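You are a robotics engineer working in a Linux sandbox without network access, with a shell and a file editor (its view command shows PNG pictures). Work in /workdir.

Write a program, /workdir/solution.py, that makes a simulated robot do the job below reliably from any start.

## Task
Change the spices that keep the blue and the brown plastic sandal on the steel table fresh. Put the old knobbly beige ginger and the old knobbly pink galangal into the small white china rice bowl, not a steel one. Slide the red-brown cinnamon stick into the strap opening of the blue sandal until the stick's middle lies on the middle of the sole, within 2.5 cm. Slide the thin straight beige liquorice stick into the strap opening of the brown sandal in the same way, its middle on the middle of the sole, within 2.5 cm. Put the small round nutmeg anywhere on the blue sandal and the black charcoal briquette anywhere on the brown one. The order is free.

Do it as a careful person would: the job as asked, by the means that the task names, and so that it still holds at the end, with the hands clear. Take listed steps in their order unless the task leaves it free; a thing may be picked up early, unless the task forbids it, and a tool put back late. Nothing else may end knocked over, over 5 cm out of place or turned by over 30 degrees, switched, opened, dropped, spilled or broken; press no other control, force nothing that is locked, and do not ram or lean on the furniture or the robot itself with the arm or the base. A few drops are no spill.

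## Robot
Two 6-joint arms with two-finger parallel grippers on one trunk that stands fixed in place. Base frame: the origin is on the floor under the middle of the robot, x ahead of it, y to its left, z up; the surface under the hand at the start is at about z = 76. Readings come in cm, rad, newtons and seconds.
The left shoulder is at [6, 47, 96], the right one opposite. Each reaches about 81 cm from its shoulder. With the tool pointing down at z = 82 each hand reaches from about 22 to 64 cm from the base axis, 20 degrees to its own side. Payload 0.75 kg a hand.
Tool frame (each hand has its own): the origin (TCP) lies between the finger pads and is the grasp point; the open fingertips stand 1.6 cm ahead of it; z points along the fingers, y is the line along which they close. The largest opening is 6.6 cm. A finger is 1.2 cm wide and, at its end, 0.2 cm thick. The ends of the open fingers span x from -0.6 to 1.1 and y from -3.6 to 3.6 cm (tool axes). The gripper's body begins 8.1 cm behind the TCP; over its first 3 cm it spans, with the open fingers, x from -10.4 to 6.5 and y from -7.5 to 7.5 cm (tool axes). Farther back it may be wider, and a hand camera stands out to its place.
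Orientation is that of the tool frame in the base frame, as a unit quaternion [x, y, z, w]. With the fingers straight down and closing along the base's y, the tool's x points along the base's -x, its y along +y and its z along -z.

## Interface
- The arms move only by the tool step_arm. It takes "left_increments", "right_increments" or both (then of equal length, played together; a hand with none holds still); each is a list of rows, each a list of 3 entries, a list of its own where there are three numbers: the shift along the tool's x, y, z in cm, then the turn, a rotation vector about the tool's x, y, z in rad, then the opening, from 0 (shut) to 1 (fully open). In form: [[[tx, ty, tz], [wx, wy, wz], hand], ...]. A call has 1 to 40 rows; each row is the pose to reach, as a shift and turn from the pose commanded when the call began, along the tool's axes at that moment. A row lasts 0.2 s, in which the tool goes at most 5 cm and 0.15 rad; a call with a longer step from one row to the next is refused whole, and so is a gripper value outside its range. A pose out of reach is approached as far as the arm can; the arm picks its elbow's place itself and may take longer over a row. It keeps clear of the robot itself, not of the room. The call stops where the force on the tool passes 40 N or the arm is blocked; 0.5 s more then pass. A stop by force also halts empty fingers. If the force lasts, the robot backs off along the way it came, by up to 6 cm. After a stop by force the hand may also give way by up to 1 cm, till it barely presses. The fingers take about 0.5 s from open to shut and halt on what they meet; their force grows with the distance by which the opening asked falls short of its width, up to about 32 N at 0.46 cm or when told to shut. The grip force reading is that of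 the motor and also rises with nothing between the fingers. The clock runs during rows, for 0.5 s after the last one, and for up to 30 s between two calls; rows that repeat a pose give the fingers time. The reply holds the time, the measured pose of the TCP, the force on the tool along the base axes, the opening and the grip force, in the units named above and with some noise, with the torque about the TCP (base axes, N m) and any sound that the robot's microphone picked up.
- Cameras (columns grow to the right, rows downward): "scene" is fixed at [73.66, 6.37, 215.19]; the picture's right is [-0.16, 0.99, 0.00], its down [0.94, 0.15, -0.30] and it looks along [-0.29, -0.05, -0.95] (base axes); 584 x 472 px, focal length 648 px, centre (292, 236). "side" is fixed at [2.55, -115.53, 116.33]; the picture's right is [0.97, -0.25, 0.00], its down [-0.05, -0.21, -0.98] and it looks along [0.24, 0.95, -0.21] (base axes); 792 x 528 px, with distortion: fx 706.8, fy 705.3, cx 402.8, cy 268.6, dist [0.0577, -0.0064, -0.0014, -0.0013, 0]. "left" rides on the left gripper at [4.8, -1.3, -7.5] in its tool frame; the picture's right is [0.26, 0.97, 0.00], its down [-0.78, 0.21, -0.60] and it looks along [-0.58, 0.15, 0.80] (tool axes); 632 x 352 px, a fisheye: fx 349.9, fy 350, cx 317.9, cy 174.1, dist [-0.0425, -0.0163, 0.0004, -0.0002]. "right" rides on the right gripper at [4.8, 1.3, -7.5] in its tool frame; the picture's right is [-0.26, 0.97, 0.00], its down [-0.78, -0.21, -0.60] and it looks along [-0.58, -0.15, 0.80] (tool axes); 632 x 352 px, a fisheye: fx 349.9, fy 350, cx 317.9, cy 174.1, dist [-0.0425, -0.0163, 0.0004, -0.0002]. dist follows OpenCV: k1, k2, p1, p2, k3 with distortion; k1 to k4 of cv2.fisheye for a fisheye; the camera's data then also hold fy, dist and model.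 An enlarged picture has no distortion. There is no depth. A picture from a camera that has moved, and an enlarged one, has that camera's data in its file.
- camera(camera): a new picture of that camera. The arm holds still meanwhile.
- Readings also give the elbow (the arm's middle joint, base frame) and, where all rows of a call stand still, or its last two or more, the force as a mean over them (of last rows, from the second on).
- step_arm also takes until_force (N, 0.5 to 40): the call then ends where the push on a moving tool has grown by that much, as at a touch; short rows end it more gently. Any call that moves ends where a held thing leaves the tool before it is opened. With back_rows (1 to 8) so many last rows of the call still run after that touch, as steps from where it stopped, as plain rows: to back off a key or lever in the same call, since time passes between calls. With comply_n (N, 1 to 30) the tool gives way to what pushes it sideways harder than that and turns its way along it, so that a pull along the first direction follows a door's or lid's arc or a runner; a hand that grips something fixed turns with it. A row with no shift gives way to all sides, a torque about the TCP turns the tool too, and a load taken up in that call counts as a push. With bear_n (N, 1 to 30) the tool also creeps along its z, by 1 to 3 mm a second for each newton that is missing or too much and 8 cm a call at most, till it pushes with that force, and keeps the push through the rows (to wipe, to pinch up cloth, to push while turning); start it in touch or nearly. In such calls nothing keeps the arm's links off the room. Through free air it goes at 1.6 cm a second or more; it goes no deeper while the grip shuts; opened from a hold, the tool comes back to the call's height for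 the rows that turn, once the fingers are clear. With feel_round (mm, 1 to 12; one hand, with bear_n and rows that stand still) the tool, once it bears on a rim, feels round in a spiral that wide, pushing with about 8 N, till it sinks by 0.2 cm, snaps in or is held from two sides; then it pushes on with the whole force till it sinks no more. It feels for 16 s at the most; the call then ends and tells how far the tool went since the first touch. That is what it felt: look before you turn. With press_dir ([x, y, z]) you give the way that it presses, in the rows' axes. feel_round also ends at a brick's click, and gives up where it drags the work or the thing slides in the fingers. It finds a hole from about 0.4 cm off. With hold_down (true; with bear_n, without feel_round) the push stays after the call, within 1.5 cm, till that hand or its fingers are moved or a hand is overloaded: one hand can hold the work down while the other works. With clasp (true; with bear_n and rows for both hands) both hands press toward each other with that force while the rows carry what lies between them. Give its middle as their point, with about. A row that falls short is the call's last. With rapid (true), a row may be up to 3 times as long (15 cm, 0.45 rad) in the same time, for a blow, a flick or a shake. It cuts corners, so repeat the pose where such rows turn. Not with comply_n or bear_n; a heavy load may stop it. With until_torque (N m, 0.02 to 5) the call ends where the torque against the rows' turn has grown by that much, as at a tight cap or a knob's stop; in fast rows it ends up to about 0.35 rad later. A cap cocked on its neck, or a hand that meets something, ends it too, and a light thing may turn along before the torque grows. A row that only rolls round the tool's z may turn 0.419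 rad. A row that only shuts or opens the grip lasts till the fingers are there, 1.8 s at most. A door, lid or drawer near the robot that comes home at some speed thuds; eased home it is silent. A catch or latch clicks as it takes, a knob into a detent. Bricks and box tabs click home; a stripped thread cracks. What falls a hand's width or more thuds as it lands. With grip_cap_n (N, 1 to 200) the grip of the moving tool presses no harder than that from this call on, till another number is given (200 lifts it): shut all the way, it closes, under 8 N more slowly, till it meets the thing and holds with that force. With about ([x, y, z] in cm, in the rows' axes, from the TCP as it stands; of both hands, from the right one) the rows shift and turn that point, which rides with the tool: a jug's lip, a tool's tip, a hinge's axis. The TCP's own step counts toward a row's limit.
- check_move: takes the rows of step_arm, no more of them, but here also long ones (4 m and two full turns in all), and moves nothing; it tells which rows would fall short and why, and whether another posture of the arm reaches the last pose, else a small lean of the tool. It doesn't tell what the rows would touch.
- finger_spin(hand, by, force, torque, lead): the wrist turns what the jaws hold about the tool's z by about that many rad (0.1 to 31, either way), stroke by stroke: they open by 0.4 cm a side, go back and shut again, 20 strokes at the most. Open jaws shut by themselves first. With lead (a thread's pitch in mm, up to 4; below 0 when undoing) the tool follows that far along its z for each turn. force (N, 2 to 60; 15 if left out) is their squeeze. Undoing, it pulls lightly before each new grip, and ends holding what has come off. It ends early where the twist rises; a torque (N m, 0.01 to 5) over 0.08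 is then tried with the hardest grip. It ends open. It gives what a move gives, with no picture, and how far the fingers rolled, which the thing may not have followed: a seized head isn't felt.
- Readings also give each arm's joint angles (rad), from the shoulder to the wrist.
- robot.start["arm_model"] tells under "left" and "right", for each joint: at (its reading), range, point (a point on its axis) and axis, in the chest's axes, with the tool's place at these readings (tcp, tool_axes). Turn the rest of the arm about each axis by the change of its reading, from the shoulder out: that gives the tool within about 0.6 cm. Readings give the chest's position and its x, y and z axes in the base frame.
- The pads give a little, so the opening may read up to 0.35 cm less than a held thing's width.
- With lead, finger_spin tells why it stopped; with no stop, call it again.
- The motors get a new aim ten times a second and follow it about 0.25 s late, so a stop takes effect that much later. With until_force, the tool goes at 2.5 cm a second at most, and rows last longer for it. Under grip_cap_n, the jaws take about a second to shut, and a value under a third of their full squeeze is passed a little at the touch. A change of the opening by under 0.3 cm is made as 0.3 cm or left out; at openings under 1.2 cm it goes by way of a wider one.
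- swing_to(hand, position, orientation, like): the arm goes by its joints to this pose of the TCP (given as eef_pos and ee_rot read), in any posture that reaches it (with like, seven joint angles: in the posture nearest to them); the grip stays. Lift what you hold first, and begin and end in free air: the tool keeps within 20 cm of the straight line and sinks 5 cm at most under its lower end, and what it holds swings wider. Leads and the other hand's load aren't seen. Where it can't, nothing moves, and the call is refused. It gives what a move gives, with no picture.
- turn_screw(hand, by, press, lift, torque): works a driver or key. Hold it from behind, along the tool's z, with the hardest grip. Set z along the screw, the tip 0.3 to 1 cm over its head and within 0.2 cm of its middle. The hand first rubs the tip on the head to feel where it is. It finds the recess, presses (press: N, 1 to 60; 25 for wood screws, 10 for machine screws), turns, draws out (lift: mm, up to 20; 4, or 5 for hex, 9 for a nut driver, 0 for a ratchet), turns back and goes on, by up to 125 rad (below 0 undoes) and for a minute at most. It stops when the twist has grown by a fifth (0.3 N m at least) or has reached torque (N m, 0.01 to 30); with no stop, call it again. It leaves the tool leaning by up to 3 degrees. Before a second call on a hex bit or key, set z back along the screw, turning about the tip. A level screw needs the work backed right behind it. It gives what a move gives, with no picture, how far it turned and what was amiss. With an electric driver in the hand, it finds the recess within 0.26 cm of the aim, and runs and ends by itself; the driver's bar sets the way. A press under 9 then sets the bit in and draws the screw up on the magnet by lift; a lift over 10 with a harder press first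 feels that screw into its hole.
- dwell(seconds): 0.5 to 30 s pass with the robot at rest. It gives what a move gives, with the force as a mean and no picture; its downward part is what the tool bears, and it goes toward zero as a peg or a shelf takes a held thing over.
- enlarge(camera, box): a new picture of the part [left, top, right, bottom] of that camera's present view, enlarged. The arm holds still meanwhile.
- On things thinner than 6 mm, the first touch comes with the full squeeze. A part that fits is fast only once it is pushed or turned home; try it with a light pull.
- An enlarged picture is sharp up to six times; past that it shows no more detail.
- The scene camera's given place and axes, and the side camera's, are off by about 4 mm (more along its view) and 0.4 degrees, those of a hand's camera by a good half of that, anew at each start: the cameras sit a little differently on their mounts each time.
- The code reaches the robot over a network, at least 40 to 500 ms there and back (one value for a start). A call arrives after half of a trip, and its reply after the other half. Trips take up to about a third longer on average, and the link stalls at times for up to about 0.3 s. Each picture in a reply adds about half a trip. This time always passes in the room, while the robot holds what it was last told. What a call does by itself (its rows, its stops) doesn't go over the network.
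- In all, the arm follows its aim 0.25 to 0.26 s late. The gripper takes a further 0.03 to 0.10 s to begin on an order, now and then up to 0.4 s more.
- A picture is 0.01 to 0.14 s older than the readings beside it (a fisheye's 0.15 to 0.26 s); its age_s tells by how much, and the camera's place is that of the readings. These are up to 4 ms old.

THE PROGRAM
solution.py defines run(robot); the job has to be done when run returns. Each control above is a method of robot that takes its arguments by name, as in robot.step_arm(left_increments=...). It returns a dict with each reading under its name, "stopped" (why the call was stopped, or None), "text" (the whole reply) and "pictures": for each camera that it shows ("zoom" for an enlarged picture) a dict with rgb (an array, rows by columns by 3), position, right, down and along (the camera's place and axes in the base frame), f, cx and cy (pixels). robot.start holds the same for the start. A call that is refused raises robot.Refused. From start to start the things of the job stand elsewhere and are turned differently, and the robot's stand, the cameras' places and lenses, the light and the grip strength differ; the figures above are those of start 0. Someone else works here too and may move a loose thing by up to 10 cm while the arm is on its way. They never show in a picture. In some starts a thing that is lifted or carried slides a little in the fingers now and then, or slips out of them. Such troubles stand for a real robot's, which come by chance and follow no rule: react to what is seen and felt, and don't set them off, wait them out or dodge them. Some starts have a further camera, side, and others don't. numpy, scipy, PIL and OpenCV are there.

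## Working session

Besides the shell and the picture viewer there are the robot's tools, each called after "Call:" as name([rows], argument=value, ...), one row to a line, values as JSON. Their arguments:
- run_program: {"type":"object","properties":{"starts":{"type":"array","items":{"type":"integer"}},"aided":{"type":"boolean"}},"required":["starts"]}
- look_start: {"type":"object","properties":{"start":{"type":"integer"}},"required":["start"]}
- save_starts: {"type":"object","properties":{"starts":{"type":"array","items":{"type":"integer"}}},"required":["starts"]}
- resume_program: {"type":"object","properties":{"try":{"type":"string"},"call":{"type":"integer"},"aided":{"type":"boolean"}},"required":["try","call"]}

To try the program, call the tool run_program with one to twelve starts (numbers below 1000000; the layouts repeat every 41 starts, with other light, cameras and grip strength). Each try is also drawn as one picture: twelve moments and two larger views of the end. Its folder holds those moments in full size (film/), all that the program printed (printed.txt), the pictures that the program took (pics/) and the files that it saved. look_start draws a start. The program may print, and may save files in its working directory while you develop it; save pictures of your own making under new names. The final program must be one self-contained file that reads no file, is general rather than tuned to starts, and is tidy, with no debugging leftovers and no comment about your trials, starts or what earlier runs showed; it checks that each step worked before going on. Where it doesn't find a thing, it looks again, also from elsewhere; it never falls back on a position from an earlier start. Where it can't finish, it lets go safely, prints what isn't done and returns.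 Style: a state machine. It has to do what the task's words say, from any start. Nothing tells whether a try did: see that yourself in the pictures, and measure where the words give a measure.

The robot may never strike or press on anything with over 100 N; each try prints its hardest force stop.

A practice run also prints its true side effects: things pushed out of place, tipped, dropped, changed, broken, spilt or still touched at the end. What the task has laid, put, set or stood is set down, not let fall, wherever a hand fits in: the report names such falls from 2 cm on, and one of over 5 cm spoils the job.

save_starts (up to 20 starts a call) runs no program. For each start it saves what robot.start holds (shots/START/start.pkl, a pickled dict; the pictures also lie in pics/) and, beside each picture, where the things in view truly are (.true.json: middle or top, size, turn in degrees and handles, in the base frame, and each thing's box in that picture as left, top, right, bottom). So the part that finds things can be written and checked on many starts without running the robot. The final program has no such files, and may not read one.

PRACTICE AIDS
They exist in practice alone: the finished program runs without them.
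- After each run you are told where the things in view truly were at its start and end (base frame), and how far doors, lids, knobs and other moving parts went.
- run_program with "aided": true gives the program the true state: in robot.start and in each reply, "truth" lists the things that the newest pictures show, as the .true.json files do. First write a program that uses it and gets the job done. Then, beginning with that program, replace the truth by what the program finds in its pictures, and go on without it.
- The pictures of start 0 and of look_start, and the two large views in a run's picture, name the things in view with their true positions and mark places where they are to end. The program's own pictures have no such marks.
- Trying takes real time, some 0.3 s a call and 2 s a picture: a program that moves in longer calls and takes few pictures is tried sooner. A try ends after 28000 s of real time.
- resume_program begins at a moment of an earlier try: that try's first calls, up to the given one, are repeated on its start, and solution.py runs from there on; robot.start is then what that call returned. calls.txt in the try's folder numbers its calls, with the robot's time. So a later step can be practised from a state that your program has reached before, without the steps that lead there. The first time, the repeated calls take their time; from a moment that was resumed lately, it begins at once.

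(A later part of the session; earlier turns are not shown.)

View /workdir/runs/042_start1348/film.png

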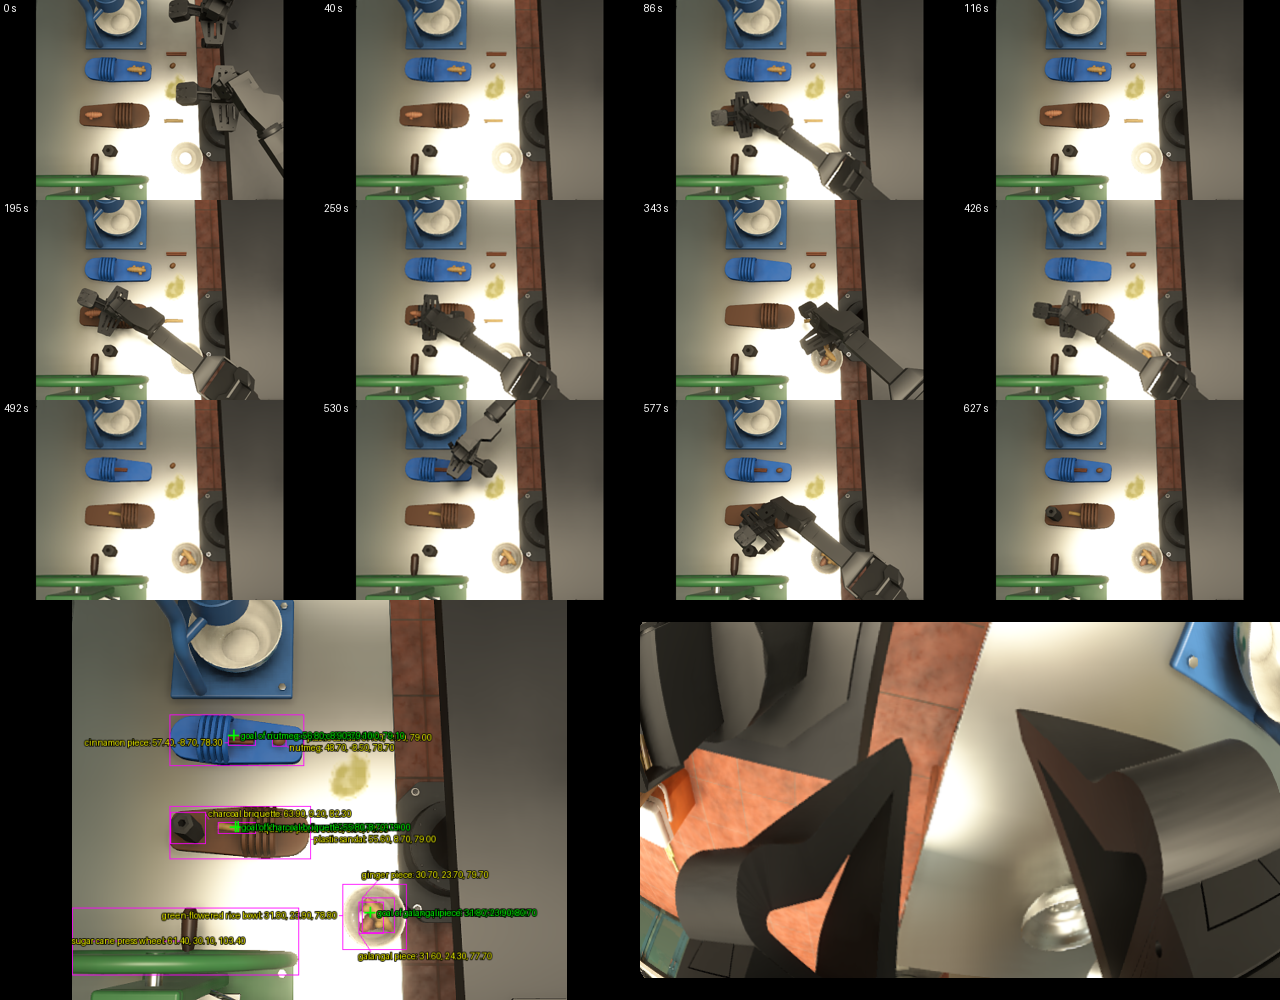

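```bash
cd /workdir; ls; cmp solution.py dev/solution_042_final.py && echo same; wc -l solution.py; ls runs | tail -20
```

```text
dev
pics
runs
shots
solution.py
src
start0
view
same
2368 solution.py
038_start1335
038_start1336
038_start1337
038_start1338
038_start1339
038_start1340
038_start1341
039_start1338
040_start1338
041_start1338
041_start1342
041_start1343
041_start1344
041_start1345
042_start1347
042_start1348
042_start1349
042_start1350
042_start1351
042_start1352
```

Call:
run_program(starts=[1353,1354,1355,1356,1357,1358])

```text
start 1353: the program ran to its end; ended at 468 s after 197 calls; force stops 0; side effects: none; picture: runs/043_start1353/film.png
truly, at the start (base frame, cm): ginger piece middle [52.1, -12.3, 78.8], turned 163.0 degrees; green-flowered rice bowl middle [34.5, 23.1, 78.8], turned 46.0 degrees; galangal piece middle [44.0, 3.7, 78.9], turned 180.0 degrees; cinnamon piece middle [34.4, -23.7, 76.5], turned -180.0 degrees; plastic sandal middle [59.0, -14.4, 79.0], turned -17.0 degrees; liquorice piece middle [30.7, 4.8, 76.5], turned 180.0 degrees; plastic sandal middle [51.3, 4.0, 79.0], turned 0.0 degrees; nutmeg middle [27.5, -2.4, 76.9], turned -127.0 degrees; charcoal briquette middle [51.2, 17.1, 80.5], turned 88.0 degrees; sugar cane press wheel middle [61.4, 20.0, 103.4], turned to 0.0 degrees (shut 0.0, open 360.0); sugar cane press upper roller middle [61.4, 33.0, 105.5], turned to 0.0 degrees (shut 0.0, open 360.0); ice shaver spiked plate middle [58.4, -39.0, 106.5], turned to 0.0 degrees (shut 0.0, open 360.0); sugar cane press lower roller middle [61.4, 33.0, 96.8], turned to -0.0 degrees (shut 0.0, open 360.0); glass mug middle [51.6, 33.0, 82.2], turned -180.0 degrees; ice shaver clamp middle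 [58.4, -39.0, 119.4], slid to 0.0 (shut 0.0, open 8.5); green-flowered soup bowl middle [56.9, -39.0, 81.1], turned 90.0 degrees
truly, at the end (base frame, cm): ginger piece middle [33.5, 24.6, 78.9], turned -127.0 degrees; green-flowered rice bowl middle [34.5, 23.1, 78.8], turned 46.0 degrees; galangal piece middle [34.9, 23.2, 77.8], turned 58.0 degrees; cinnamon piece middle [59.9, -14.6, 78.3], turned -18.0 degrees; plastic sandal middle [59.0, -14.5, 79.0], turned -17.0 degrees; liquorice piece middle [51.6, 4.4, 78.3], turned 3.0 degrees; plastic sandal middle [51.3, 4.0, 79.0], turned 0.0 degrees; nutmeg middle [51.8, -12.2, 78.7], turned 22.0 degrees; charcoal briquette middle [43.0, 5.0, 82.3], turned 36.0 degrees; ice shaver spiked plate middle [58.4, -39.0, 106.5], turned to 0.0 degrees (shut 0.0, open 360.0); glass mug middle [51.6, 33.0, 82.2], turned -180.0 degrees; ice shaver wheel middle [58.4, -52.4, 116.0], turned to 0.0 degrees (shut 0.0, open 360.0); ice shaver clamp middle [58.4, -39.0, 119.4], slid to 0.0 (shut 0.0, open 8.5); sugar cane press upper roller middle [61.4, 33.0, 105.5], turned to 0.0 degrees (shut 0.0, open 360.0); sugar cane press lower roller middle [61.4, 33.0, 96.8], turned to -0.0 degrees (shut 0.0, open 360.0); green-flowered soup bowl middle [56.9, -39.0, 81.1], turned 90.0 degrees
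truly, parts that move: sugar cane press wheel turns from 0 (shut) to 360 (open) degrees: 0 at the start, 0 to 0 on the way, 0 at the end; sugar cane press upper roller turns from 0 (shut) to 360 (open) degrees: 0 at the start, 0 to 0 on the way, 0 at the end; ice shaver spiked plate turns from 0 (shut) to 360 (open) degrees: 0 at the start, 0 to 0 on the way, 0 at the end; sugar cane press lower roller turns from 0 (shut) to 360 (open) degrees: -0 at the start, -0 to -0 on the way, -0 at the end; ice shaver clamp slides from 0 (shut) to 85 (open) mm: 0 at the start, 0 to 0 on the way, 0 at the end; ice shaver wheel turns from 0 (shut) to 360 (open) degrees: 0 at the start, 0 to 0 on the way, 0 at the end
all six things are in place

start 1354: the program ran to its end; ended at 425 s after 181 calls; force stops 0; side effects: none; picture: runs/043_start1354/film.png
truly, at the start (base frame, cm): ginger piece middle [38.7, -2.8, 78.8], turned -180.0 degrees; green-flowered rice bowl middle [42.2, 27.7, 78.8], turned 0.0 degrees; galangal piece middle [44.0, 13.7, 78.9], turned 180.0 degrees; cinnamon piece middle [37.6, -13.4, 76.5], turned -180.0 degrees; plastic sandal middle [46.0, -2.8, 79.0], turned 0.0 degrees; liquorice piece middle [36.4, 6.2, 76.5], turned 180.0 degrees; plastic sandal middle [51.3, 14.0, 79.0], turned 0.0 degrees; nutmeg middle [30.1, -18.9, 76.9], turned 79.0 degrees; charcoal briquette middle [53.9, 23.7, 80.5], turned 117.0 degrees; sugar cane press wheel middle [61.4, 30.0, 103.4], turned to 0.0 degrees (shut 0.0, open 360.0); ice shaver spiked plate middle [58.4, -29.0, 106.5], turned to 0.0 degrees (shut 0.0, open 360.0); sugar cane press lower roller middle [61.4, 43.0, 96.8], turned to -0.0 degrees (shut 0.0, open 360.0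); glass mug middle [51.6, 43.0, 82.2], turned -180.0 degrees; sugar cane press upper roller middle [61.4, 43.0, 105.5], turned to 0.0 degrees (shut 0.0, open 360.0); green-flowered soup bowl middle [56.9, -29.0, 81.1], turned 90.0 degrees; ice shaver clamp middle [58.4, -29.0, 119.4], slid to 0.0 (shut 0.0, open 8.5)
truly, at the end (base frame, cm): ginger piece middle [41.6, 27.4, 79.8], turned -121.0 degrees; green-flowered rice bowl middle [42.2, 27.7, 78.8], turned 0.0 degrees; galangal piece middle [42.7, 27.7, 77.7], turned -120.0 degrees; cinnamon piece middle [45.8, -3.1, 78.3], turned 179.0 degrees; plastic sandal middle [45.9, -3.0, 79.0], turned 1.0 degrees; liquorice piece middle [51.4, 14.0, 78.3], turned 178.0 degrees; plastic sandal middle [51.3, 13.8, 79.0], turned 0.0 degrees; nutmeg middle [38.0, -3.1, 78.7], turned 79.0 degrees; charcoal briquette middle [42.5, 13.8, 82.3], turned 58.0 degrees; glass mug middle [51.6, 43.0, 82.2], turned -180.0 degrees; ice shaver wheel middle [58.4, -42.4, 116.0], turned to 0.0 degrees (shut 0.0, open 360.0); ice shaver spiked plate middle [58.4, -29.0, 106.5], turned to 0.0 degrees (shut 0.0, open 360.0); sugar cane press upper roller middle [61.4, 43.0, 105.5], turned to 0.0 degrees (shut 0.0, open 360.0); sugar cane press lower roller middle [61.4, 43.0, 96.8], turned to -0.0 degrees (shut 0.0, open 360.0); coconut half middle [49.4, -57.0, 78.5], turned 90.0 degrees; sugar cane press wheel middle [61.4, 30.0, 103.4], turned to 0.0 degrees (shut 0.0, open 360.0)
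truly, parts that move: sugar cane press wheel turns from 0 (shut) to 360 (open) degrees: 0 at the start, 0 to 0 on the way, 0 at the end; ice shaver spiked plate turns from 0 (shut) to 360 (open) degrees: 0 at the start, 0 to 0 on the way, 0 at the end; sugar cane press lower roller turns from 0 (shut) to 360 (open) degrees: -0 at the start, -0 to -0 on the way, -0 at the end; sugar cane press upper roller turns from 0 (shut) to 360 (open) degrees: 0 at the start, 0 to 0 on the way, 0 at the end; ice shaver clamp slides from 0 (shut) to 85 (open) mm: 0 at the start, 0 to 0 on the way, 0 at the end; ice shaver wheel turns from 0 (shut) to 360 (open) degrees: 0 at the start, 0 to 0 on the way, 0 at the end
all six things are in place

start 1355: the program ran to its end; ended at 459 s after 171 calls; force stops 0; side effects: none; picture: runs/043_start1355/film.png
truly, at the start (base frame, cm): ginger piece middle [45.2, -4.6, 78.8], turned 179.0 degrees; green-flowered rice bowl middle [37.8, 28.2, 78.8], turned 119.0 degrees; galangal piece middle [54.3, 13.3, 78.9], turned -171.0 degrees; cinnamon piece middle [42.6, -13.0, 76.5], turned -180.0 degrees; plastic sandal middle [52.5, -4.8, 79.0], turned -1.0 degrees; liquorice piece middle [30.4, -4.1, 76.5], turned -180.0 degrees; plastic sandal middle [61.4, 14.8, 79.0], turned 9.0 degrees; nutmeg middle [30.2, 8.6, 76.9], turned -33.0 degrees; charcoal briquette middle [43.7, 13.4, 80.5], turned 96.0 degrees; sugar cane press wheel middle [61.4, 30.1, 103.4], turned to 0.0 degrees (shut 0.0, open 360.0); ice shaver spiked plate middle [58.4, -29.0, 106.5], turned to 0.0 degrees (shut 0.0, open 360.0); ice shaver clamp middle [58.4, -29.0, 119.4], slid to 0.0 (shut 0.0, open 8.5); sugar cane press upper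 roller middle [61.4, 43.0, 105.5], turned to 0.0 degrees (shut 0.0, open 360.0); sugar cane press lower roller middle [61.4, 43.0, 96.8], turned to -0.0 degrees (shut 0.0, open 360.0); glass mug middle [51.6, 43.0, 82.2], turned -180.0 degrees; green-flowered soup bowl middle [56.9, -29.0, 81.1], turned 90.0 degrees
truly, at the end (base frame, cm): ginger piece middle [39.2, 26.9, 79.0], turned -138.0 degrees; green-flowered rice bowl middle [37.8, 28.2, 78.8], turned 119.0 degrees; galangal piece middle [37.5, 28.7, 77.7], turned 47.0 degrees; cinnamon piece middle [53.0, -4.6, 78.3], turned 177.0 degrees; plastic sandal middle [52.8, -4.4, 79.0], turned -2.0 degrees; liquorice piece middle [60.8, 14.8, 78.3], turned 12.0 degrees; plastic sandal middle [61.4, 14.9, 79.0], turned 9.0 degrees; nutmeg middle [44.4, -4.5, 78.7], turned 89.0 degrees; charcoal briquette middle [53.1, 13.6, 82.3], turned 96.0 degrees; glass mug middle [51.6, 43.0, 82.2], turned -180.0 degrees; ice shaver wheel middle [58.4, -42.4, 116.0], turned to 0.0 degrees (shut 0.0, open 360.0); sugar cane press upper roller middle [61.4, 43.0, 105.5], turned to 0.0 degrees (shut 0.0, open 360.0); ice shaver spiked plate middle [58.4, -29.0, 106.5], turned to 0.0 degrees (shut 0.0, open 360.0); sugar cane press lower roller middle [61.4, 43.0, 96.8], turned to -0.0 degrees (shut 0.0, open 360.0); coconut half middle [49.4, -57.0, 78.5], turned 90.0 degrees; sugar cane press wheel middle [61.4, 30.1, 103.4], turned to 0.0 degrees (shut 0.0, open 360.0)
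truly, parts that move: sugar cane press wheel turns from 0 (shut) to 360 (open) degrees: 0 at the start, 0 to 0 on the way, 0 at the end; ice shaver spiked plate turns from 0 (shut) to 360 (open) degrees: 0 at the start, 0 to 0 on the way, 0 at the end; ice shaver clamp slides from 0 (shut) to 85 (open) mm: 0 at the start, 0 to 0 on the way, 0 at the end; sugar cane press upper roller turns from 0 (shut) to 360 (open) degrees: 0 at the start, 0 to 0 on the way, 0 at the end; sugar cane press lower roller turns from 0 (shut) to 360 (open) degrees: -0 at the start, -0 to -0 on the way, -0 at the end; ice shaver wheel turns from 0 (shut) to 360 (open) degrees: 0 at the start, 0 to 0 on the way, 0 at the end
all six things are in place

start 1356: the program ran to its end; ended at 468 s after 207 calls; force stops 0; side effects: none; picture: runs/043_start1356/film.png
truly, at the start (base frame, cm): ginger piece middle [49.0, -13.0, 78.8], turned 180.0 degrees; green-flowered rice bowl middle [41.4, 23.6, 78.8], turned 55.0 degrees; galangal piece middle [54.3, 3.0, 78.9], turned -1.0 degrees; cinnamon piece middle [46.9, -22.4, 76.5], turned -180.0 degrees; plastic sandal middle [56.3, -13.0, 79.0], turned 0.0 degrees; liquorice piece middle [37.4, -4.9, 76.5], turned 180.0 degrees; plastic sandal middle [47.1, 2.8, 79.0], turned 179.0 degrees; nutmeg middle [34.7, -25.4, 76.9], turned 37.0 degrees; charcoal briquette middle [57.8, 15.2, 80.5], turned -154.0 degrees; sugar cane press wheel middle [66.4, 20.0, 103.4], turned to 0.0 degrees (shut 0.0, open 360.0); glass mug middle [56.6, 33.0, 82.2], turned -180.0 degrees; sugar cane press lower roller middle [66.4, 33.0, 96.8], turned to -0.0 degrees (shut 0.0, open 360.0); sugar cane press upper roller middle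 [66.4, 33.0, 105.5], turned to 0.0 degrees (shut 0.0, open 360.0); ice shaver spiked plate middle [63.4, -39.0, 106.5], turned to 0.0 degrees (shut 0.0, open 360.0); ice shaver clamp middle [63.4, -39.0, 119.4], slid to 0.0 (shut 0.0, open 8.5)
truly, at the end (base frame, cm): ginger piece middle [40.0, 24.0, 78.7], turned -106.0 degrees; green-flowered rice bowl middle [41.4, 23.6, 78.8], turned 55.0 degrees; galangal piece middle [41.7, 23.2, 77.8], turned 74.0 degrees; cinnamon piece middle [56.4, -13.2, 78.3], turned -179.0 degrees; plastic sandal middle [56.2, -13.2, 79.0], turned 1.0 degrees; liquorice piece middle [47.2, 3.3, 78.3], turned 1.0 degrees; plastic sandal middle [47.0, 2.6, 79.0], turned 179.0 degrees; nutmeg middle [47.7, -13.1, 78.7], turned 141.0 degrees; charcoal briquette middle [55.5, 2.1, 82.3], turned 178.0 degrees; ice shaver spiked plate middle [63.4, -39.0, 106.5], turned to 0.0 degrees (shut 0.0, open 360.0); glass mug middle [56.6, 33.0, 82.2], turned -180.0 degrees; ice shaver wheel middle [63.4, -52.4, 116.0], turned to 0.0 degrees (shut 0.0, open 360.0); ice shaver clamp middle [63.4, -39.0, 119.4], slid to 0.0 (shut 0.0, open 8.5); sugar cane press upper roller middle [66.4, 33.0, 105.5], turned to 0.0 degrees (shut 0.0, open 360.0); sugar cane press lower roller middle [66.4, 33.0, 96.8], turned to -0.0 degrees (shut 0.0, open 360.0); green-flowered soup bowl middle [61.9, -39.0, 81.1], turned 90.0 degrees
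truly, parts that move: sugar cane press wheel turns from 0 (shut) to 360 (open) degrees: 0 at the start, 0 to 0 on the way, 0 at the end; sugar cane press lower roller turns from 0 (shut) to 360 (open) degrees: -0 at the start, -0 to -0 on the way, -0 at the end; sugar cane press upper roller turns from 0 (shut) to 360 (open) degrees: 0 at the start, 0 to 0 on the way, 0 at the end; ice shaver spiked plate turns from 0 (shut) to 360 (open) degrees: 0 at the start, 0 to 0 on the way, 0 at the end; ice shaver clamp slides from 0 (shut) to 85 (open) mm: 0 at the start, 0 to 0 on the way, 0 at the end; ice shaver wheel turns from 0 (shut) to 360 (open) degrees: 0 at the start, 0 to 0 on the way, 0 at the end
all six things are in place

start 1357: the program ran to its end; ended at 488 s after 214 calls; force stops 0; side effects: none; picture: runs/043_start1357/film.png
truly, at the start (base frame, cm): ginger piece middle [58.6, -10.6, 78.8], turned 7.0 degrees; green-flowered rice bowl middle [37.3, 38.0, 78.8], turned 105.0 degrees; galangal piece middle [54.6, 9.8, 78.9], turned -163.0 degrees; cinnamon piece middle [39.4, -26.2, 76.5], turned -180.0 degrees; plastic sandal middle [51.4, -11.4, 79.0], turned -173.0 degrees; liquorice piece middle [33.2, 15.3, 76.5], turned -180.0 degrees; plastic sandal middle [61.4, 12.3, 79.0], turned 17.0 degrees; nutmeg middle [30.0, -14.6, 76.9], turned -115.0 degrees; charcoal briquette middle [53.8, 24.4, 80.5], turned -95.0 degrees; ice shaver spiked plate middle [58.4, -29.0, 106.5], turned to 0.0 degrees (shut 0.0, open 360.0); sugar cane press wheel middle [61.4, 30.1, 103.4], turned to 0.0 degrees (shut 0.0, open 360.0); ice shaver clamp middle [58.4, -29.0, 119.4], slid to 0.0 (shut 0.0, open 8.5); green-flowered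 soup bowl middle [56.9, -29.0, 81.1], turned 90.0 degrees; sugar cane press upper roller middle [61.4, 43.0, 105.5], turned to 0.0 degrees (shut 0.0, open 360.0); sugar cane press lower roller middle [61.4, 43.0, 96.8], turned to -0.0 degrees (shut 0.0, open 360.0); glass mug middle [51.6, 43.0, 82.2], turned -180.0 degrees
truly, at the end (base frame, cm): ginger piece middle [36.0, 38.5, 79.1], turned 58.0 degrees; green-flowered rice bowl middle [37.3, 38.0, 78.8], turned 105.0 degrees; galangal piece middle [37.7, 37.7, 77.7], turned -109.0 degrees; cinnamon piece middle [52.2, -11.3, 78.3], turned 4.0 degrees; plastic sandal middle [51.3, -11.6, 79.0], turned -174.0 degrees; liquorice piece middle [62.0, 12.2, 78.3], turned 13.0 degrees; plastic sandal middle [61.4, 12.3, 79.0], turned 17.0 degrees; nutmeg middle [60.5, -10.4, 78.7], turned 53.0 degrees; charcoal briquette middle [53.2, 9.6, 82.3], turned -171.0 degrees; glass mug middle [51.6, 43.0, 82.2], turned -180.0 degrees; ice shaver wheel middle [58.4, -42.4, 116.0], turned to 0.0 degrees (shut 0.0, open 360.0); ice shaver spiked plate middle [58.4, -29.0, 106.5], turned to 0.0 degrees (shut 0.0, open 360.0); sugar cane press upper roller middle [61.4, 43.0, 105.5], turned to 0.0 degrees (shut 0.0, open 360.0); coconut half middle [49.4, -57.0, 78.5], turned 90.0 degrees; sugar cane press lower roller middle [61.4, 43.0, 96.8], turned to -0.0 degrees (shut 0.0, open 360.0); sugar cane press wheel middle [61.4, 30.1, 103.4], turned to 0.0 degrees (shut 0.0, open 360.0)
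truly, parts that move: ice shaver spiked plate turns from 0 (shut) to 360 (open) degrees: 0 at the start, 0 to 0 on the way, 0 at the end; sugar cane press wheel turns from 0 (shut) to 360 (open) degrees: 0 at the start, 0 to 0 on the way, 0 at the end; ice shaver clamp slides from 0 (shut) to 85 (open) mm: 0 at the start, 0 to 0 on the way, 0 at the end; sugar cane press upper roller turns from 0 (shut) to 360 (open) degrees: 0 at the start, 0 to 0 on the way, 0 at the end; sugar cane press lower roller turns from 0 (shut) to 360 (open) degrees: -0 at the start, -0 to -0 on the way, -0 at the end; ice shaver wheel turns from 0 (shut) to 360 (open) degrees: 0 at the start, 0 to 0 on the way, 0 at the end
all six things are in place

start 1358: the program ran to its end; ended at 524 s after 196 calls; force stops 0; side effects: none; picture: runs/043_start1358/film.png
truly, at the start (base frame, cm): ginger piece middle [44.9, -4.8, 78.8], turned 165.0 degrees; green-flowered rice bowl middle [33.3, 38.7, 78.8], turned 101.0 degrees; galangal piece middle [58.8, 25.4, 78.9], turned 105.0 degrees; cinnamon piece middle [37.5, -26.3, 76.5], turned -180.0 degrees; plastic sandal middle [51.9, -6.6, 79.0], turned -15.0 degrees; liquorice piece middle [31.4, 9.2, 76.5], turned 180.0 degrees; plastic sandal middle [61.1, 18.5, 79.0], turned -75.0 degrees; nutmeg middle [27.6, -8.4, 76.9], turned 79.0 degrees; charcoal briquette middle [33.7, 26.5, 80.5], turned -148.0 degrees; sugar cane press wheel middle [61.4, 30.0, 103.4], turned to 0.0 degrees (shut 0.0, open 360.0); ice shaver spiked plate middle [58.4, -29.0, 106.5], turned to 0.0 degrees (shut 0.0, open 360.0); ice shaver clamp middle [58.4, -29.0, 119.4], slid to 0.0 (shut 0.0, open 8.5); sugar cane press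 upper roller middle [61.4, 43.0, 105.5], turned to 0.0 degrees (shut 0.0, open 360.0); sugar cane press lower roller middle [61.4, 43.0, 96.8], turned to -0.0 degrees (shut 0.0, open 360.0); glass mug middle [51.6, 43.0, 82.2], turned -180.0 degrees; green-flowered soup bowl middle [56.9, -29.0, 81.1], turned 90.0 degrees
truly, at the end (base frame, cm): ginger piece middle [31.8, 39.7, 79.3], turned -118.0 degrees; green-flowered rice bowl middle [33.2, 38.7, 78.8], turned 100.0 degrees; galangal piece middle [32.9, 38.3, 77.7], turned 103.0 degrees; cinnamon piece middle [52.5, -6.7, 78.3], turned 165.0 degrees; plastic sandal middle [51.9, -6.9, 79.0], turned -16.0 degrees; liquorice piece middle [62.6, 15.1, 78.3], turned 95.0 degrees; plastic sandal middle [62.4, 15.1, 79.0], turned -73.0 degrees; nutmeg middle [43.9, -4.6, 78.7], turned -132.0 degrees; charcoal briquette middle [64.7, 5.2, 82.3], turned 140.0 degrees; glass mug middle [51.6, 43.0, 82.2], turned -180.0 degrees; ice shaver spiked plate middle [58.4, -29.0, 106.5], turned to 0.0 degrees (shut 0.0, open 360.0); sugar cane press upper roller middle [61.4, 43.0, 105.5], turned to 0.0 degrees (shut 0.0, open 360.0); sugar cane press lower roller middle [61.4, 43.0, 96.8], turned to -0.0 degrees (shut 0.0, open 360.0); coconut half middle [49.4, -57.0, 78.5], turned 90.0 degrees; sugar cane press wheel middle [61.4, 30.0, 103.4], turned to 0.0 degrees (shut 0.0, open 360.0); ice shaver clamp middle [58.4, -29.0, 119.4], slid to 0.0 (shut 0.0, open 8.5)
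truly, parts that move: sugar cane press wheel turns from 0 (shut) to 360 (open) degrees: 0 at the start, 0 to 0 on the way, 0 at the end; ice shaver spiked plate turns from 0 (shut) to 360 (open) degrees: 0 at the start, 0 to 0 on the way, 0 at the end; ice shaver clamp slides from 0 (shut) to 85 (open) mm: 0 at the start, 0 to 0 on the way, 0 at the end; sugar cane press upper roller turns from 0 (shut) to 360 (open) degrees: 0 at the start, 0 to 0 on the way, 0 at the end; sugar cane press lower roller turns from 0 (shut) to 360 (open) degrees: -0 at the start, -0 to -0 on the way, -0 at the end; ice shaver wheel turns from 0 (shut) to 360 (open) degrees: 0 at the start, 0 to 0 on the way, 0 at the end; sugar cane press sprung bearing slides from 0 (shut) to 10 (open) mm: -0 at the start, -0 to -0 on the way, -0 at the end
all six things are in place
```

```bash
cd /workdir; cmp solution.py dev/solution_042_final.py && echo same; ls runs/043_start1358 runs/042_start1348; for d in runs/042_* runs/043_*; do echo "$d: $(cat $d/printed.txt | tr '\n' '|')"; done; grep -n "is_friction" -r src | head
```

```text
same
runs/042_start1348:
calls.txt
film
film.png
pics
printed.txt
solution.py

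runs/043_start1358:
calls.txt
film
film.png
pics
printed.txt
solution.py
runs/042_start1347: all six things are in place|
runs/042_start1348: all six things are in place|
runs/042_start1349: all six things are in place|
runs/042_start1350: all six things are in place|
runs/042_start1351: all six things are in place|
runs/042_start1352: all six things are in place|
runs/043_start1353: all six things are in place|
runs/043_start1354: all six things are in place|
runs/043_start1355: all six things are in place|
runs/043_start1356: all six things are in place|
runs/043_start1357: all six things are in place|
runs/043_start1358: all six things are in place|
src/p4_hand.py:103:                if stalls > 3 or not self.is_friction(reason):
src/p4_hand.py:117:    def is_friction(self, reason):
```

View /workdir/runs/043_start1358/film.png

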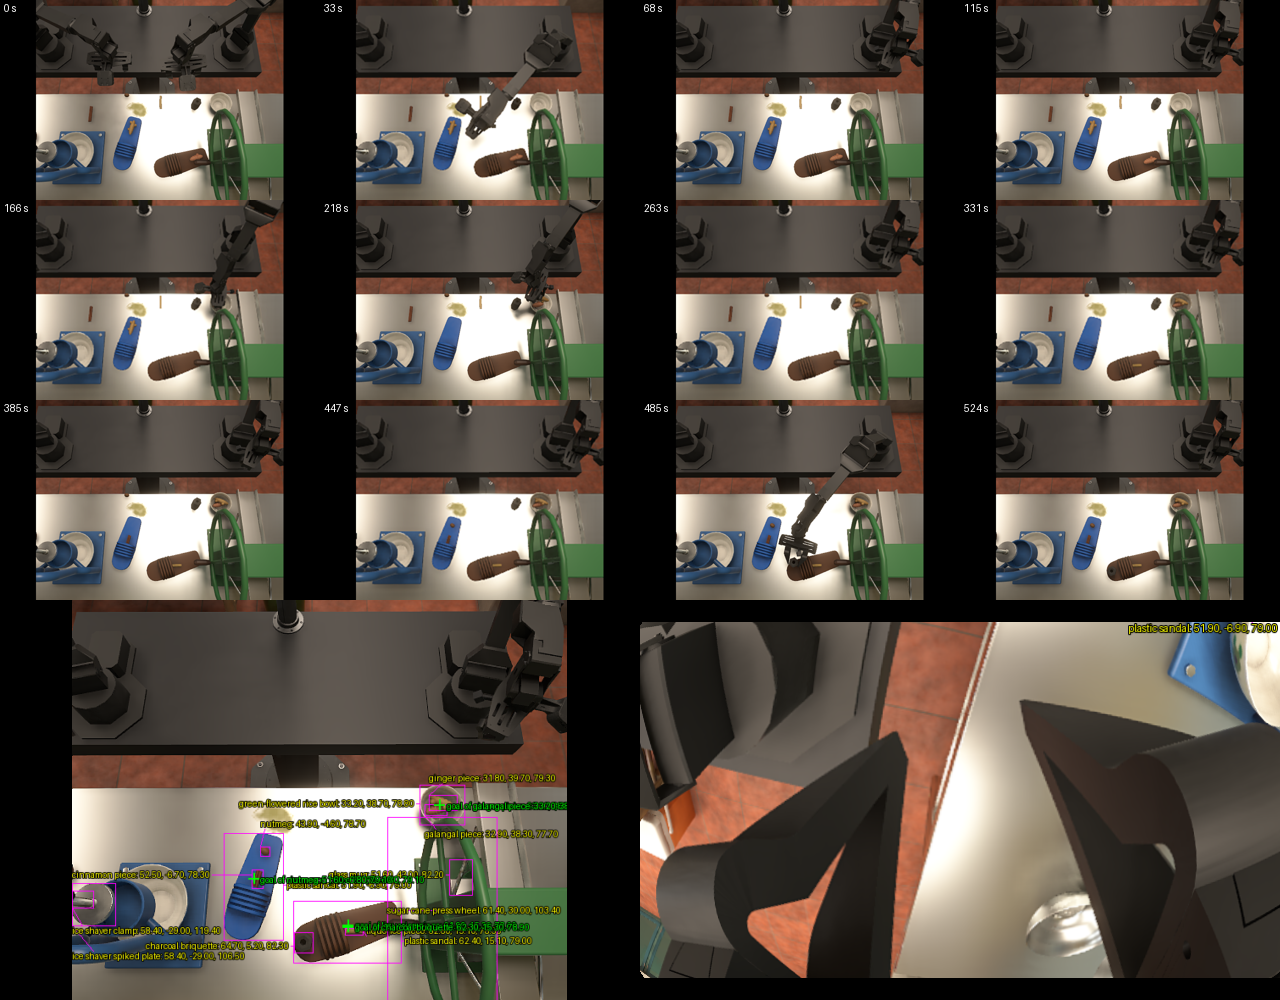

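View /workdir/runs/043_start1354/film.png

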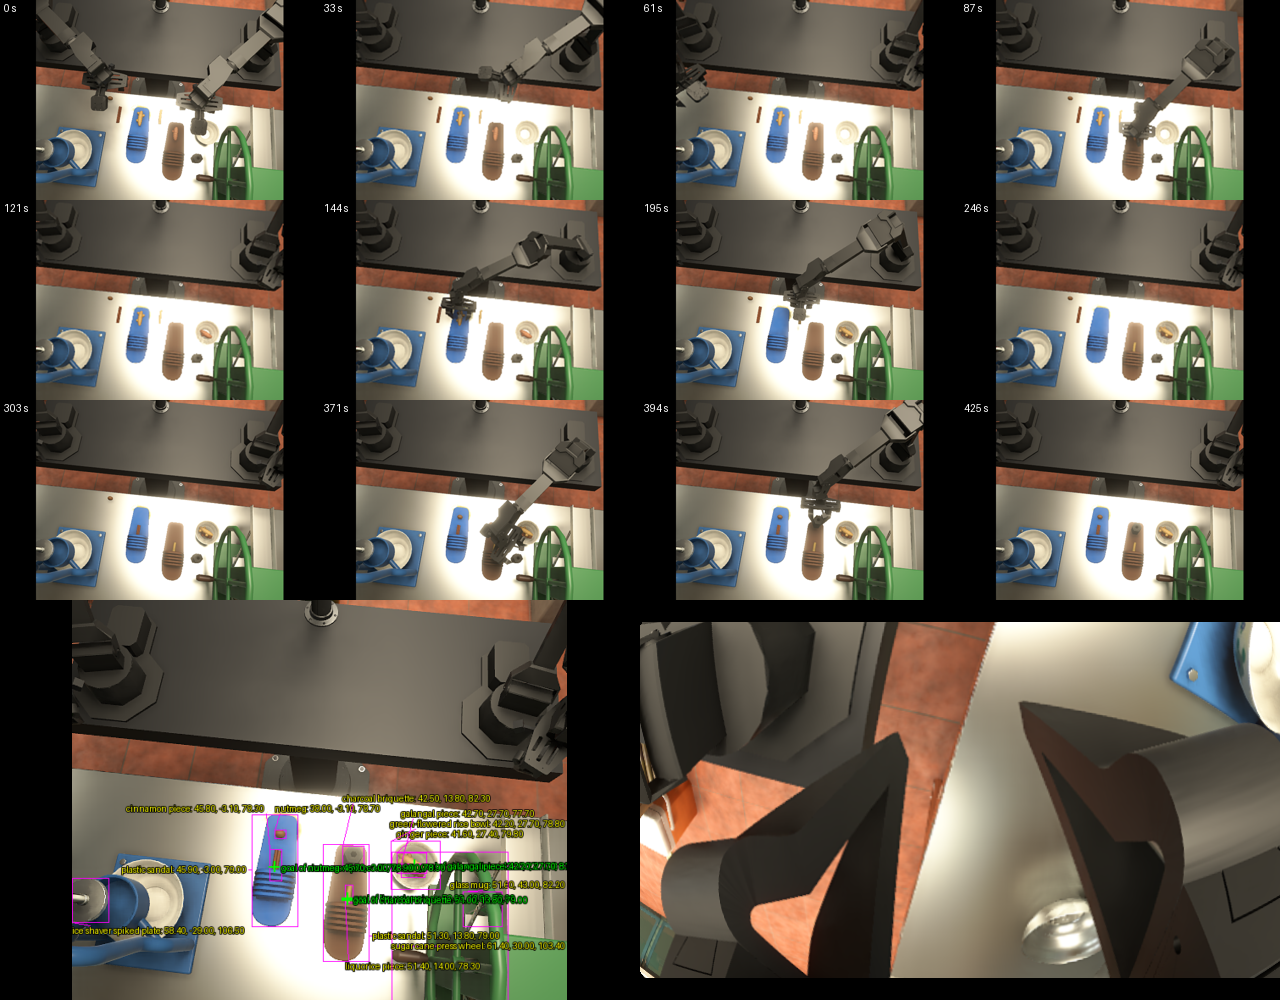

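```bash
cd /workdir; sed -n 60,150p src/p4_hand.py; cat dev/build.sh; head -120 runs/042_start1348/calls.txt | cut -c1-160 | tr '\n' ';' | cut -c1-5000
```

```text
    def send(self, commands, **options):
        """Plays one row for each set of commanded joint angles."""
        origin, axes = self.nominal.pose(self.command)
        pos, rot = self.nominal.pose(commands)
        rows = [[shift.tolist(), twist.tolist(), float(self.opening / FULL_OPENING)]
                for shift, twist in zip((pos - origin) @ axes, rotvec(axes.T @ rot))]
        try:
            reply = self.robot.step_arm(**{f"{self.name}_increments": rows}, **options)
        except self.robot.Refused as refusal:
            raise Interrupted(f"move refused: {refusal}") from refusal
        self.read(reply)
        halt = reply["stopped"] or ("out of reach" in reply["text"] and "the arm fell short of a pose")
        self.command = self.reading if halt else commands[-1]
        if halt:
            raise Interrupted(halt)

    def align(self):
        """Sends the arm to where it already is, so that its commanded pose is known exactly."""
        command = self.reading + self.leads(self.reading).mean(0)
        pos, rot = self.nominal.pose(command)
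        try:
            self.read(self.robot.swing_to(hand=self.name, position=pos.tolist(), like=np.insert(command, 2, 0).tolist(),
                                          orientation=Rotation.from_matrix(rot).as_quat().tolist()))
            self.command = command
        except self.robot.Refused as refusal:
            print(f"the {self.name} arm keeps its commanded pose: {refusal}")

    def follow(self, path, pace=0.7, touching=False):
        """Goes through the joint angles of `path`; pace, one value or one for each, is in cm a row."""
        corners = np.vstack([self.reading, np.atleast_2d(path) - self.offset])
        lines = [joint_line(a, b, 0.25)[1:] for a, b in zip(corners, corners[1:])]
        aims = np.vstack(lines)
        paces = np.repeat(np.broadcast_to(pace, len(lines)), [len(line) for line in lines])
        stalls = 0
        while True:
            try:
                self.play(aims, paces)
                break
            except Interrupted as reason:
                reached = np.argmin(norm((aims - self.reading) * JOINT_SWEEP))
                self.trail.extend(aims[:reached])
                aims, paces = aims[reached:], np.maximum(paces[reached:], 1.3)
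                stalls = stalls + 1 if reached < 2 else 0
                if stalls > 3 or not self.is_friction(reason):
                    raise
        self.trail.extend(aims)
        if not touching:
            moved = aims[-1] - np.vstack([corners[0], aims])[-5:][0]
            share = np.where([moved < 0, moved > 0], 0.7, 0.25) * (np.abs(moved) > 0.003)
            self.learnt = np.clip(self.learnt + share * (aims[-1] - self.reading), -0.015, 0.015)

    def retrace(self, index):
        """Goes back along the hand's own trail to one of its entries."""
        way, self.trail = self.trail[index:], self.trail[:index + 1]
        self.follow(np.array(way[::-1]) + self.offset, 1.2)
        del self.trail[index + 1:]

    def is_friction(self, reason):
        """Near full stretch the joints' friction alone can read as a force that stops the arm."""
        return "force" in str(reason) and self.reading[2] < self.STRETCHED

    def play(self, aims, paces):
        """Adds the leads to the aims and sends them as evenly paced rows."""
        commands, before = [self.command], self.reading
        lead = np.clip(self.command - before, *self.leads(before))
        for aim in aims:
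            lead, before = np.clip(lead + 12 * (aim - before), *self.leads(aim)), aim
            commands.append(aim + lead)
        commands = np.array(commands)
        clock = np.append(0, np.cumsum(self.lengths(commands) / paces + 1e-6))
        ticks = np.append(np.linspace(0, clock[-1], int(clock[-1]) + 2)[1:], clock[-1])
        rows = np.column_stack([np.interp(ticks, clock, column) for column in commands.T])
        for part in np.array_split(rows, (len(rows) + 39) // 40):
            self.send(part)

    def lengths(self, q):
        """The length of each step of a joint path: the tool's shift, or its turn at 32 cm a rad."""
        pos, rot = self.nominal.pose(q)
        turned = norm(rotvec(np.swapaxes(rot[:-1], 1, 2) @ rot[1:]))
        return np.max([norm(np.diff(pos, axis=0)), 32 * turned, 25 * np.abs(np.diff(q, axis=0)).max(1)], 0)

    def miss(self, q):
        """How far the finger tips are from where these joint angles would put them."""
        (pos, rot), (aim_pos, aim_rot) = self.pose, self.arm.pose(q)
        return norm(pos - aim_pos) + 4 * norm(rotvec(rot.T @ aim_rot))

    def settle(self, q, tolerance=0.25):
        for _ in range(3):
            if self.miss(q) > tolerance:
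                self.follow(q)
        if self.miss(q) > tolerance + 1.0:
#!/bin/bash
# build.sh truth|dev|final
cd /workdir
case $1 in
 truth) cat src/p[1-4]*.py dev/truth_eyes.py src/p7*.py dev/shim.py > solution.py;;
 dev) cat src/p[1-7]*.py dev/shim.py > solution.py;;
 final) cat src/p[1-7]*.py > solution.py;;
esac
python3 -c "import ast;ast.parse(open('solution.py').read())" && wc -l solution.py
1 0.3 s camera;2 1.6 s swing_to;3 4.8 s step_arm;4 5.8 s swing_to;5 9.2 s step_arm;6 9.4 s camera;7 10.0 s camera;8 28.5 s step_arm;9 28.8 s camera;10 33.2 s step_arm;11 33.4 s camera;12 40.3 s step_arm;13 45.8 s step_arm;14 51.0 s step_arm;15 51.2 s camera;16 59.9 s step_arm;17 60.2 s camera;18 67.0 s step_arm;19 67.3 s camera;20 77.6 s step_arm;21 78.8 s step_arm;22 79.1 s camera;23 80.0 s camera;24 84.4 s step_arm;25 85.8 s step_arm;26 88.4 s step_arm;27 89.6 s step_arm;28 91.1 s step_arm;29 93.1 s step_arm;30 95.1 s step_arm;31 96.6 s step_arm;32 100.2 s step_arm;33 101.7 s step_arm;34 105.3 s step_arm;35 107.5 s step_arm;36 109.7 s step_arm;37 115.2 s step_arm;38 116.2 s swing_to;39 116.5 s camera;40 132.6 s step_arm;41 134.6 s step_arm;42 135.8 s step_arm;43 136.1 s camera;44 136.8 s camera;45 140.6 s step_arm;46 142.0 s step_arm;47 143.9 s step_arm;48 145.4 s step_arm;49 146.8 s step_arm;50 148.0 s step_arm;51 150.0 s step_arm;52 152.1 s step_arm;53 153.9 s step_arm;54 157.6 s step_arm;55 160.8 s step_arm;56 165.8 s step_arm;57 172.1 s step_arm;58 173.1 s swing_to;59 173.3 s camera;60 189.7 s step_arm;61 191.7 s step_arm;62 193.2 s step_arm;63 194.3 s step_arm;64 194.6 s camera;65 195.5 s camera;66 199.1 s step_arm;67 200.5 s step_arm;68 201.9 s step_arm;69 203.3 s step_arm;70 205.5 s step_arm;71 206.8 s step_arm;72 213.3 s step_arm;73 218.5 s step_arm;74 224.6 s step_arm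;75 225.5 s swing_to;76 225.8 s camera;77 235.8 s step_arm;78 241.1 s step_arm;79 242.5 s step_arm;80 242.8 s camera;81 244.0 s camera;82 248.8 s step_arm;83 250.1 s step_arm;84 251.6 s step_arm;85 253.0 s step_arm;86 254.6 s step_arm;87 255.8 s step_arm;88 258.7 s step_arm;89 262.5 s step_arm;90 267.3 s step_arm;91 267.6 s camera;92 268.7 s camera;93 272.2 s step_arm;94 273.6 s step_arm;95 275.1 s step_arm;96 277.3 s step_arm;97 280.7 s step_arm;98 280.9 s camera;99 289.5 s step_arm;100 290.4 s swing_to;101 290.7 s camera;102 291.8 s enlarge;103 298.0 s step_arm;104 303.6 s step_arm;105 306.0 s step_arm;106 306.3 s camera;107 307.6 s camera;108 312.0 s step_arm;109 313.6 s step_arm;110 314.9 s step_arm;111 316.3 s step_arm;112 318.9 s step_arm;113 320.2 s step_arm;114 321.6 s step_arm;115 324.5 s step_arm;116 328.7 s step_arm;117 334.7 s step_arm;118 340.4 s step_arm;119 341.8 s step_arm;120 342.2 s camera;
```

```bash
cd /workdir; dev/build.sh dev; sed -n 1,80p dev/shim.py
```

```text
2430 solution.py


# ---- development only: a record of all calls ----
import pickle as _pickle, time as _time, traceback as _traceback


class _Recorder:
    def __init__(self, robot):
        self.robot, self.start, self.Refused, self.log, self.count, self.job = robot, robot.start, robot.Refused, [], 0, None
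        self.keep('start', {}, robot.start)

    def keep(self, call, args, reply):
        d = {k: v for k, v in reply.items() if k not in ('pictures', 'text')}
        d['pictures'] = {c: {k: v for k, v in p.items() if k != 'rgb'} for c, p in reply.get('pictures', {}).items()}
        d.update(call=call, args=args, index=self.count, state=getattr(self, 'state', None))
        if self.job:
            j = self.job
            d.update(name=j.name, things={n: vars(t) for n, t in j.things.items()},
                     loads={n: h.load for n, h in j.hands.items()}, offsets={n: np.r_[h.offset, h.arm.shoulder - h.nominal.shoulder] for n, h in j.hands.items()},
                     before={n: (h.command, h.learnt.copy()) for n, h in j.hands.items()})
        self.log.append(d)
        self.count += 1
        return reply

    def __getattr__(self, name):
        if name not in ('step_arm', 'camera', 'enlarge', 'dwell', 'check_move', 'swing_to'):
        return lambda **a: self.keep(name, a, getattr(self.robot, name)(**a))


def run(robot):
    rec = _Recorder(robot)
    out = open('states.txt', 'w')
    for s in State:
        f = getattr(Job, s.name.lower(), None)
        if f and not hasattr(f, 'plain'):
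            def wrapped(self, f=f, s=s):
                rec.state, t0 = s.name, _time.process_time()
                nxt = None
                try:
                    nxt = f(self)
                    return nxt
                finally:
                    h = self.hand
                    clock = [d['clock'] for d in rec.log if 'clock' in d][-1]
                    line = '%d t%.0f cpu%.1f %s->%s %s' % (rec.count - 1, clock, _time.process_time() - t0, s.name, nxt and nxt.name, self.name)
                    if h:
                        line += ' %s %s w%.2f' % (h.name[0], h.arm.pose(h.q)[0].round(1), h.width)
                    if s.name == 'CHOOSE' and self.plan and nxt and nxt.name == 'APPROACH':
                        line += ' cost %.1f stop %s' % (self.plan.cost, self.plan.is_stop)
                    print(line, file=out, flush=True)
            wrapped.plain = f
            setattr(Job, s.name.lower(), wrapped)
    try:
        rec.job = Job(rec)
        rec.job.run()
    except Exception:
        _traceback.print_exc(file=out)
        print(_traceback.format_exc()[-1200:])
    finally:
        out.close()
        _pickle.dump(rec.log, open('log.pkl', 'wb'))
```

Call:
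run_program(starts=[1348], aided=true)

```text
start 1348: the program ran to its end; ended at 600 s after 240 calls; force stops 10, the hardest at 40 N; side effects: none; picture: runs/044_start1348/film.png
truly, at the start (base frame, cm): ginger piece middle [49.8, -8.7, 78.8], turned 177.0 degrees; green-flowered rice bowl middle [31.8, 23.9, 78.8], turned -153.0 degrees; galangal piece middle [64.8, 9.0, 78.9], turned 1.0 degrees; cinnamon piece middle [34.6, -16.2, 76.5], turned -180.0 degrees; plastic sandal middle [57.1, -9.1, 79.0], turned -3.0 degrees; liquorice piece middle [35.9, 10.4, 76.5], turned -180.0 degrees; plastic sandal middle [57.5, 8.6, 79.0], turned -179.0 degrees; nutmeg middle [36.1, -11.1, 76.9], turned -141.0 degrees; charcoal briquette middle [57.9, 21.7, 80.5], turned 35.0 degrees; ice shaver spiked plate middle [58.4, -29.0, 106.5], turned to 0.0 degrees (shut 0.0, open 360.0); ice shaver clamp middle [58.4, -29.0, 119.4], slid to 0.0 (shut 0.0, open 8.5); sugar cane press wheel middle [61.4, 30.1, 103.4], turned to 0.0 degrees (shut 0.0, open 360.0); green-flowered soup bowl middle [56.9, -29.0, 81.1], turned 90.0 degrees
truly, at the end (base frame, cm): ginger piece middle [30.1, 24.5, 79.5], turned 68.0 degrees; green-flowered rice bowl middle [31.8, 23.9, 78.8], turned -153.0 degrees; galangal piece middle [31.3, 24.0, 77.6], turned 96.0 degrees; cinnamon piece middle [57.3, -8.7, 78.3], turned 179.0 degrees; plastic sandal middle [57.0, -9.2, 79.0], turned -4.0 degrees; liquorice piece middle [55.7, 8.6, 78.3], turned -7.0 degrees; plastic sandal middle [55.9, 8.6, 79.0], turned -178.0 degrees; nutmeg middle [49.0, -8.8, 78.7], turned 37.0 degrees; charcoal briquette middle [63.9, 9.7, 82.3], turned -39.0 degrees; glass mug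 middle [51.6, 43.0, 82.2], turned -180.0 degrees; ice shaver wheel middle [58.4, -42.4, 116.0], turned to 0.0 degrees (shut 0.0, open 360.0); sugar cane press upper roller middle [61.4, 43.0, 105.5], turned to 0.0 degrees (shut 0.0, open 360.0); sugar cane press lower roller middle [61.4, 43.0, 96.8], turned to -0.0 degrees (shut 0.0, open 360.0); ice shaver spiked plate middle [58.4, -29.0, 106.5], turned to 0.0 degrees (shut 0.0, open 360.0); coconut half middle [49.4, -57.0, 78.5], turned 90.0 degrees; sugar cane press wheel middle [61.4, 30.1, 103.4], turned to 0.0 degrees (shut 0.0, open 360.0)
truly, parts that move: ice shaver spiked plate turns from 0 (shut) to 360 (open) degrees: 0 at the start, 0 to 0 on the way, 0 at the end; ice shaver clamp slides from 0 (shut) to 85 (open) mm: 0 at the start, 0 to 0 on the way, 0 at the end; sugar cane press wheel turns from 0 (shut) to 360 (open) degrees: 0 at the start, 0 to 0 on the way, 0 at the end; sugar cane press upper roller turns from 0 (shut) to 360 (open) degrees: 0 at the start, 0 to 0 on the way, 0 at the end; sugar cane press lower roller turns from 0 (shut) to 360 (open) degrees: -0 at the start, -0 to -0 on the way, -0 at the end; ice shaver wheel turns from 0 (shut) to 360 (open) degrees: 0 at the start, 0 to 0 on the way, 0 at the end
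grasp interrupted: the hand does not get to its aim
all six things are in place
```

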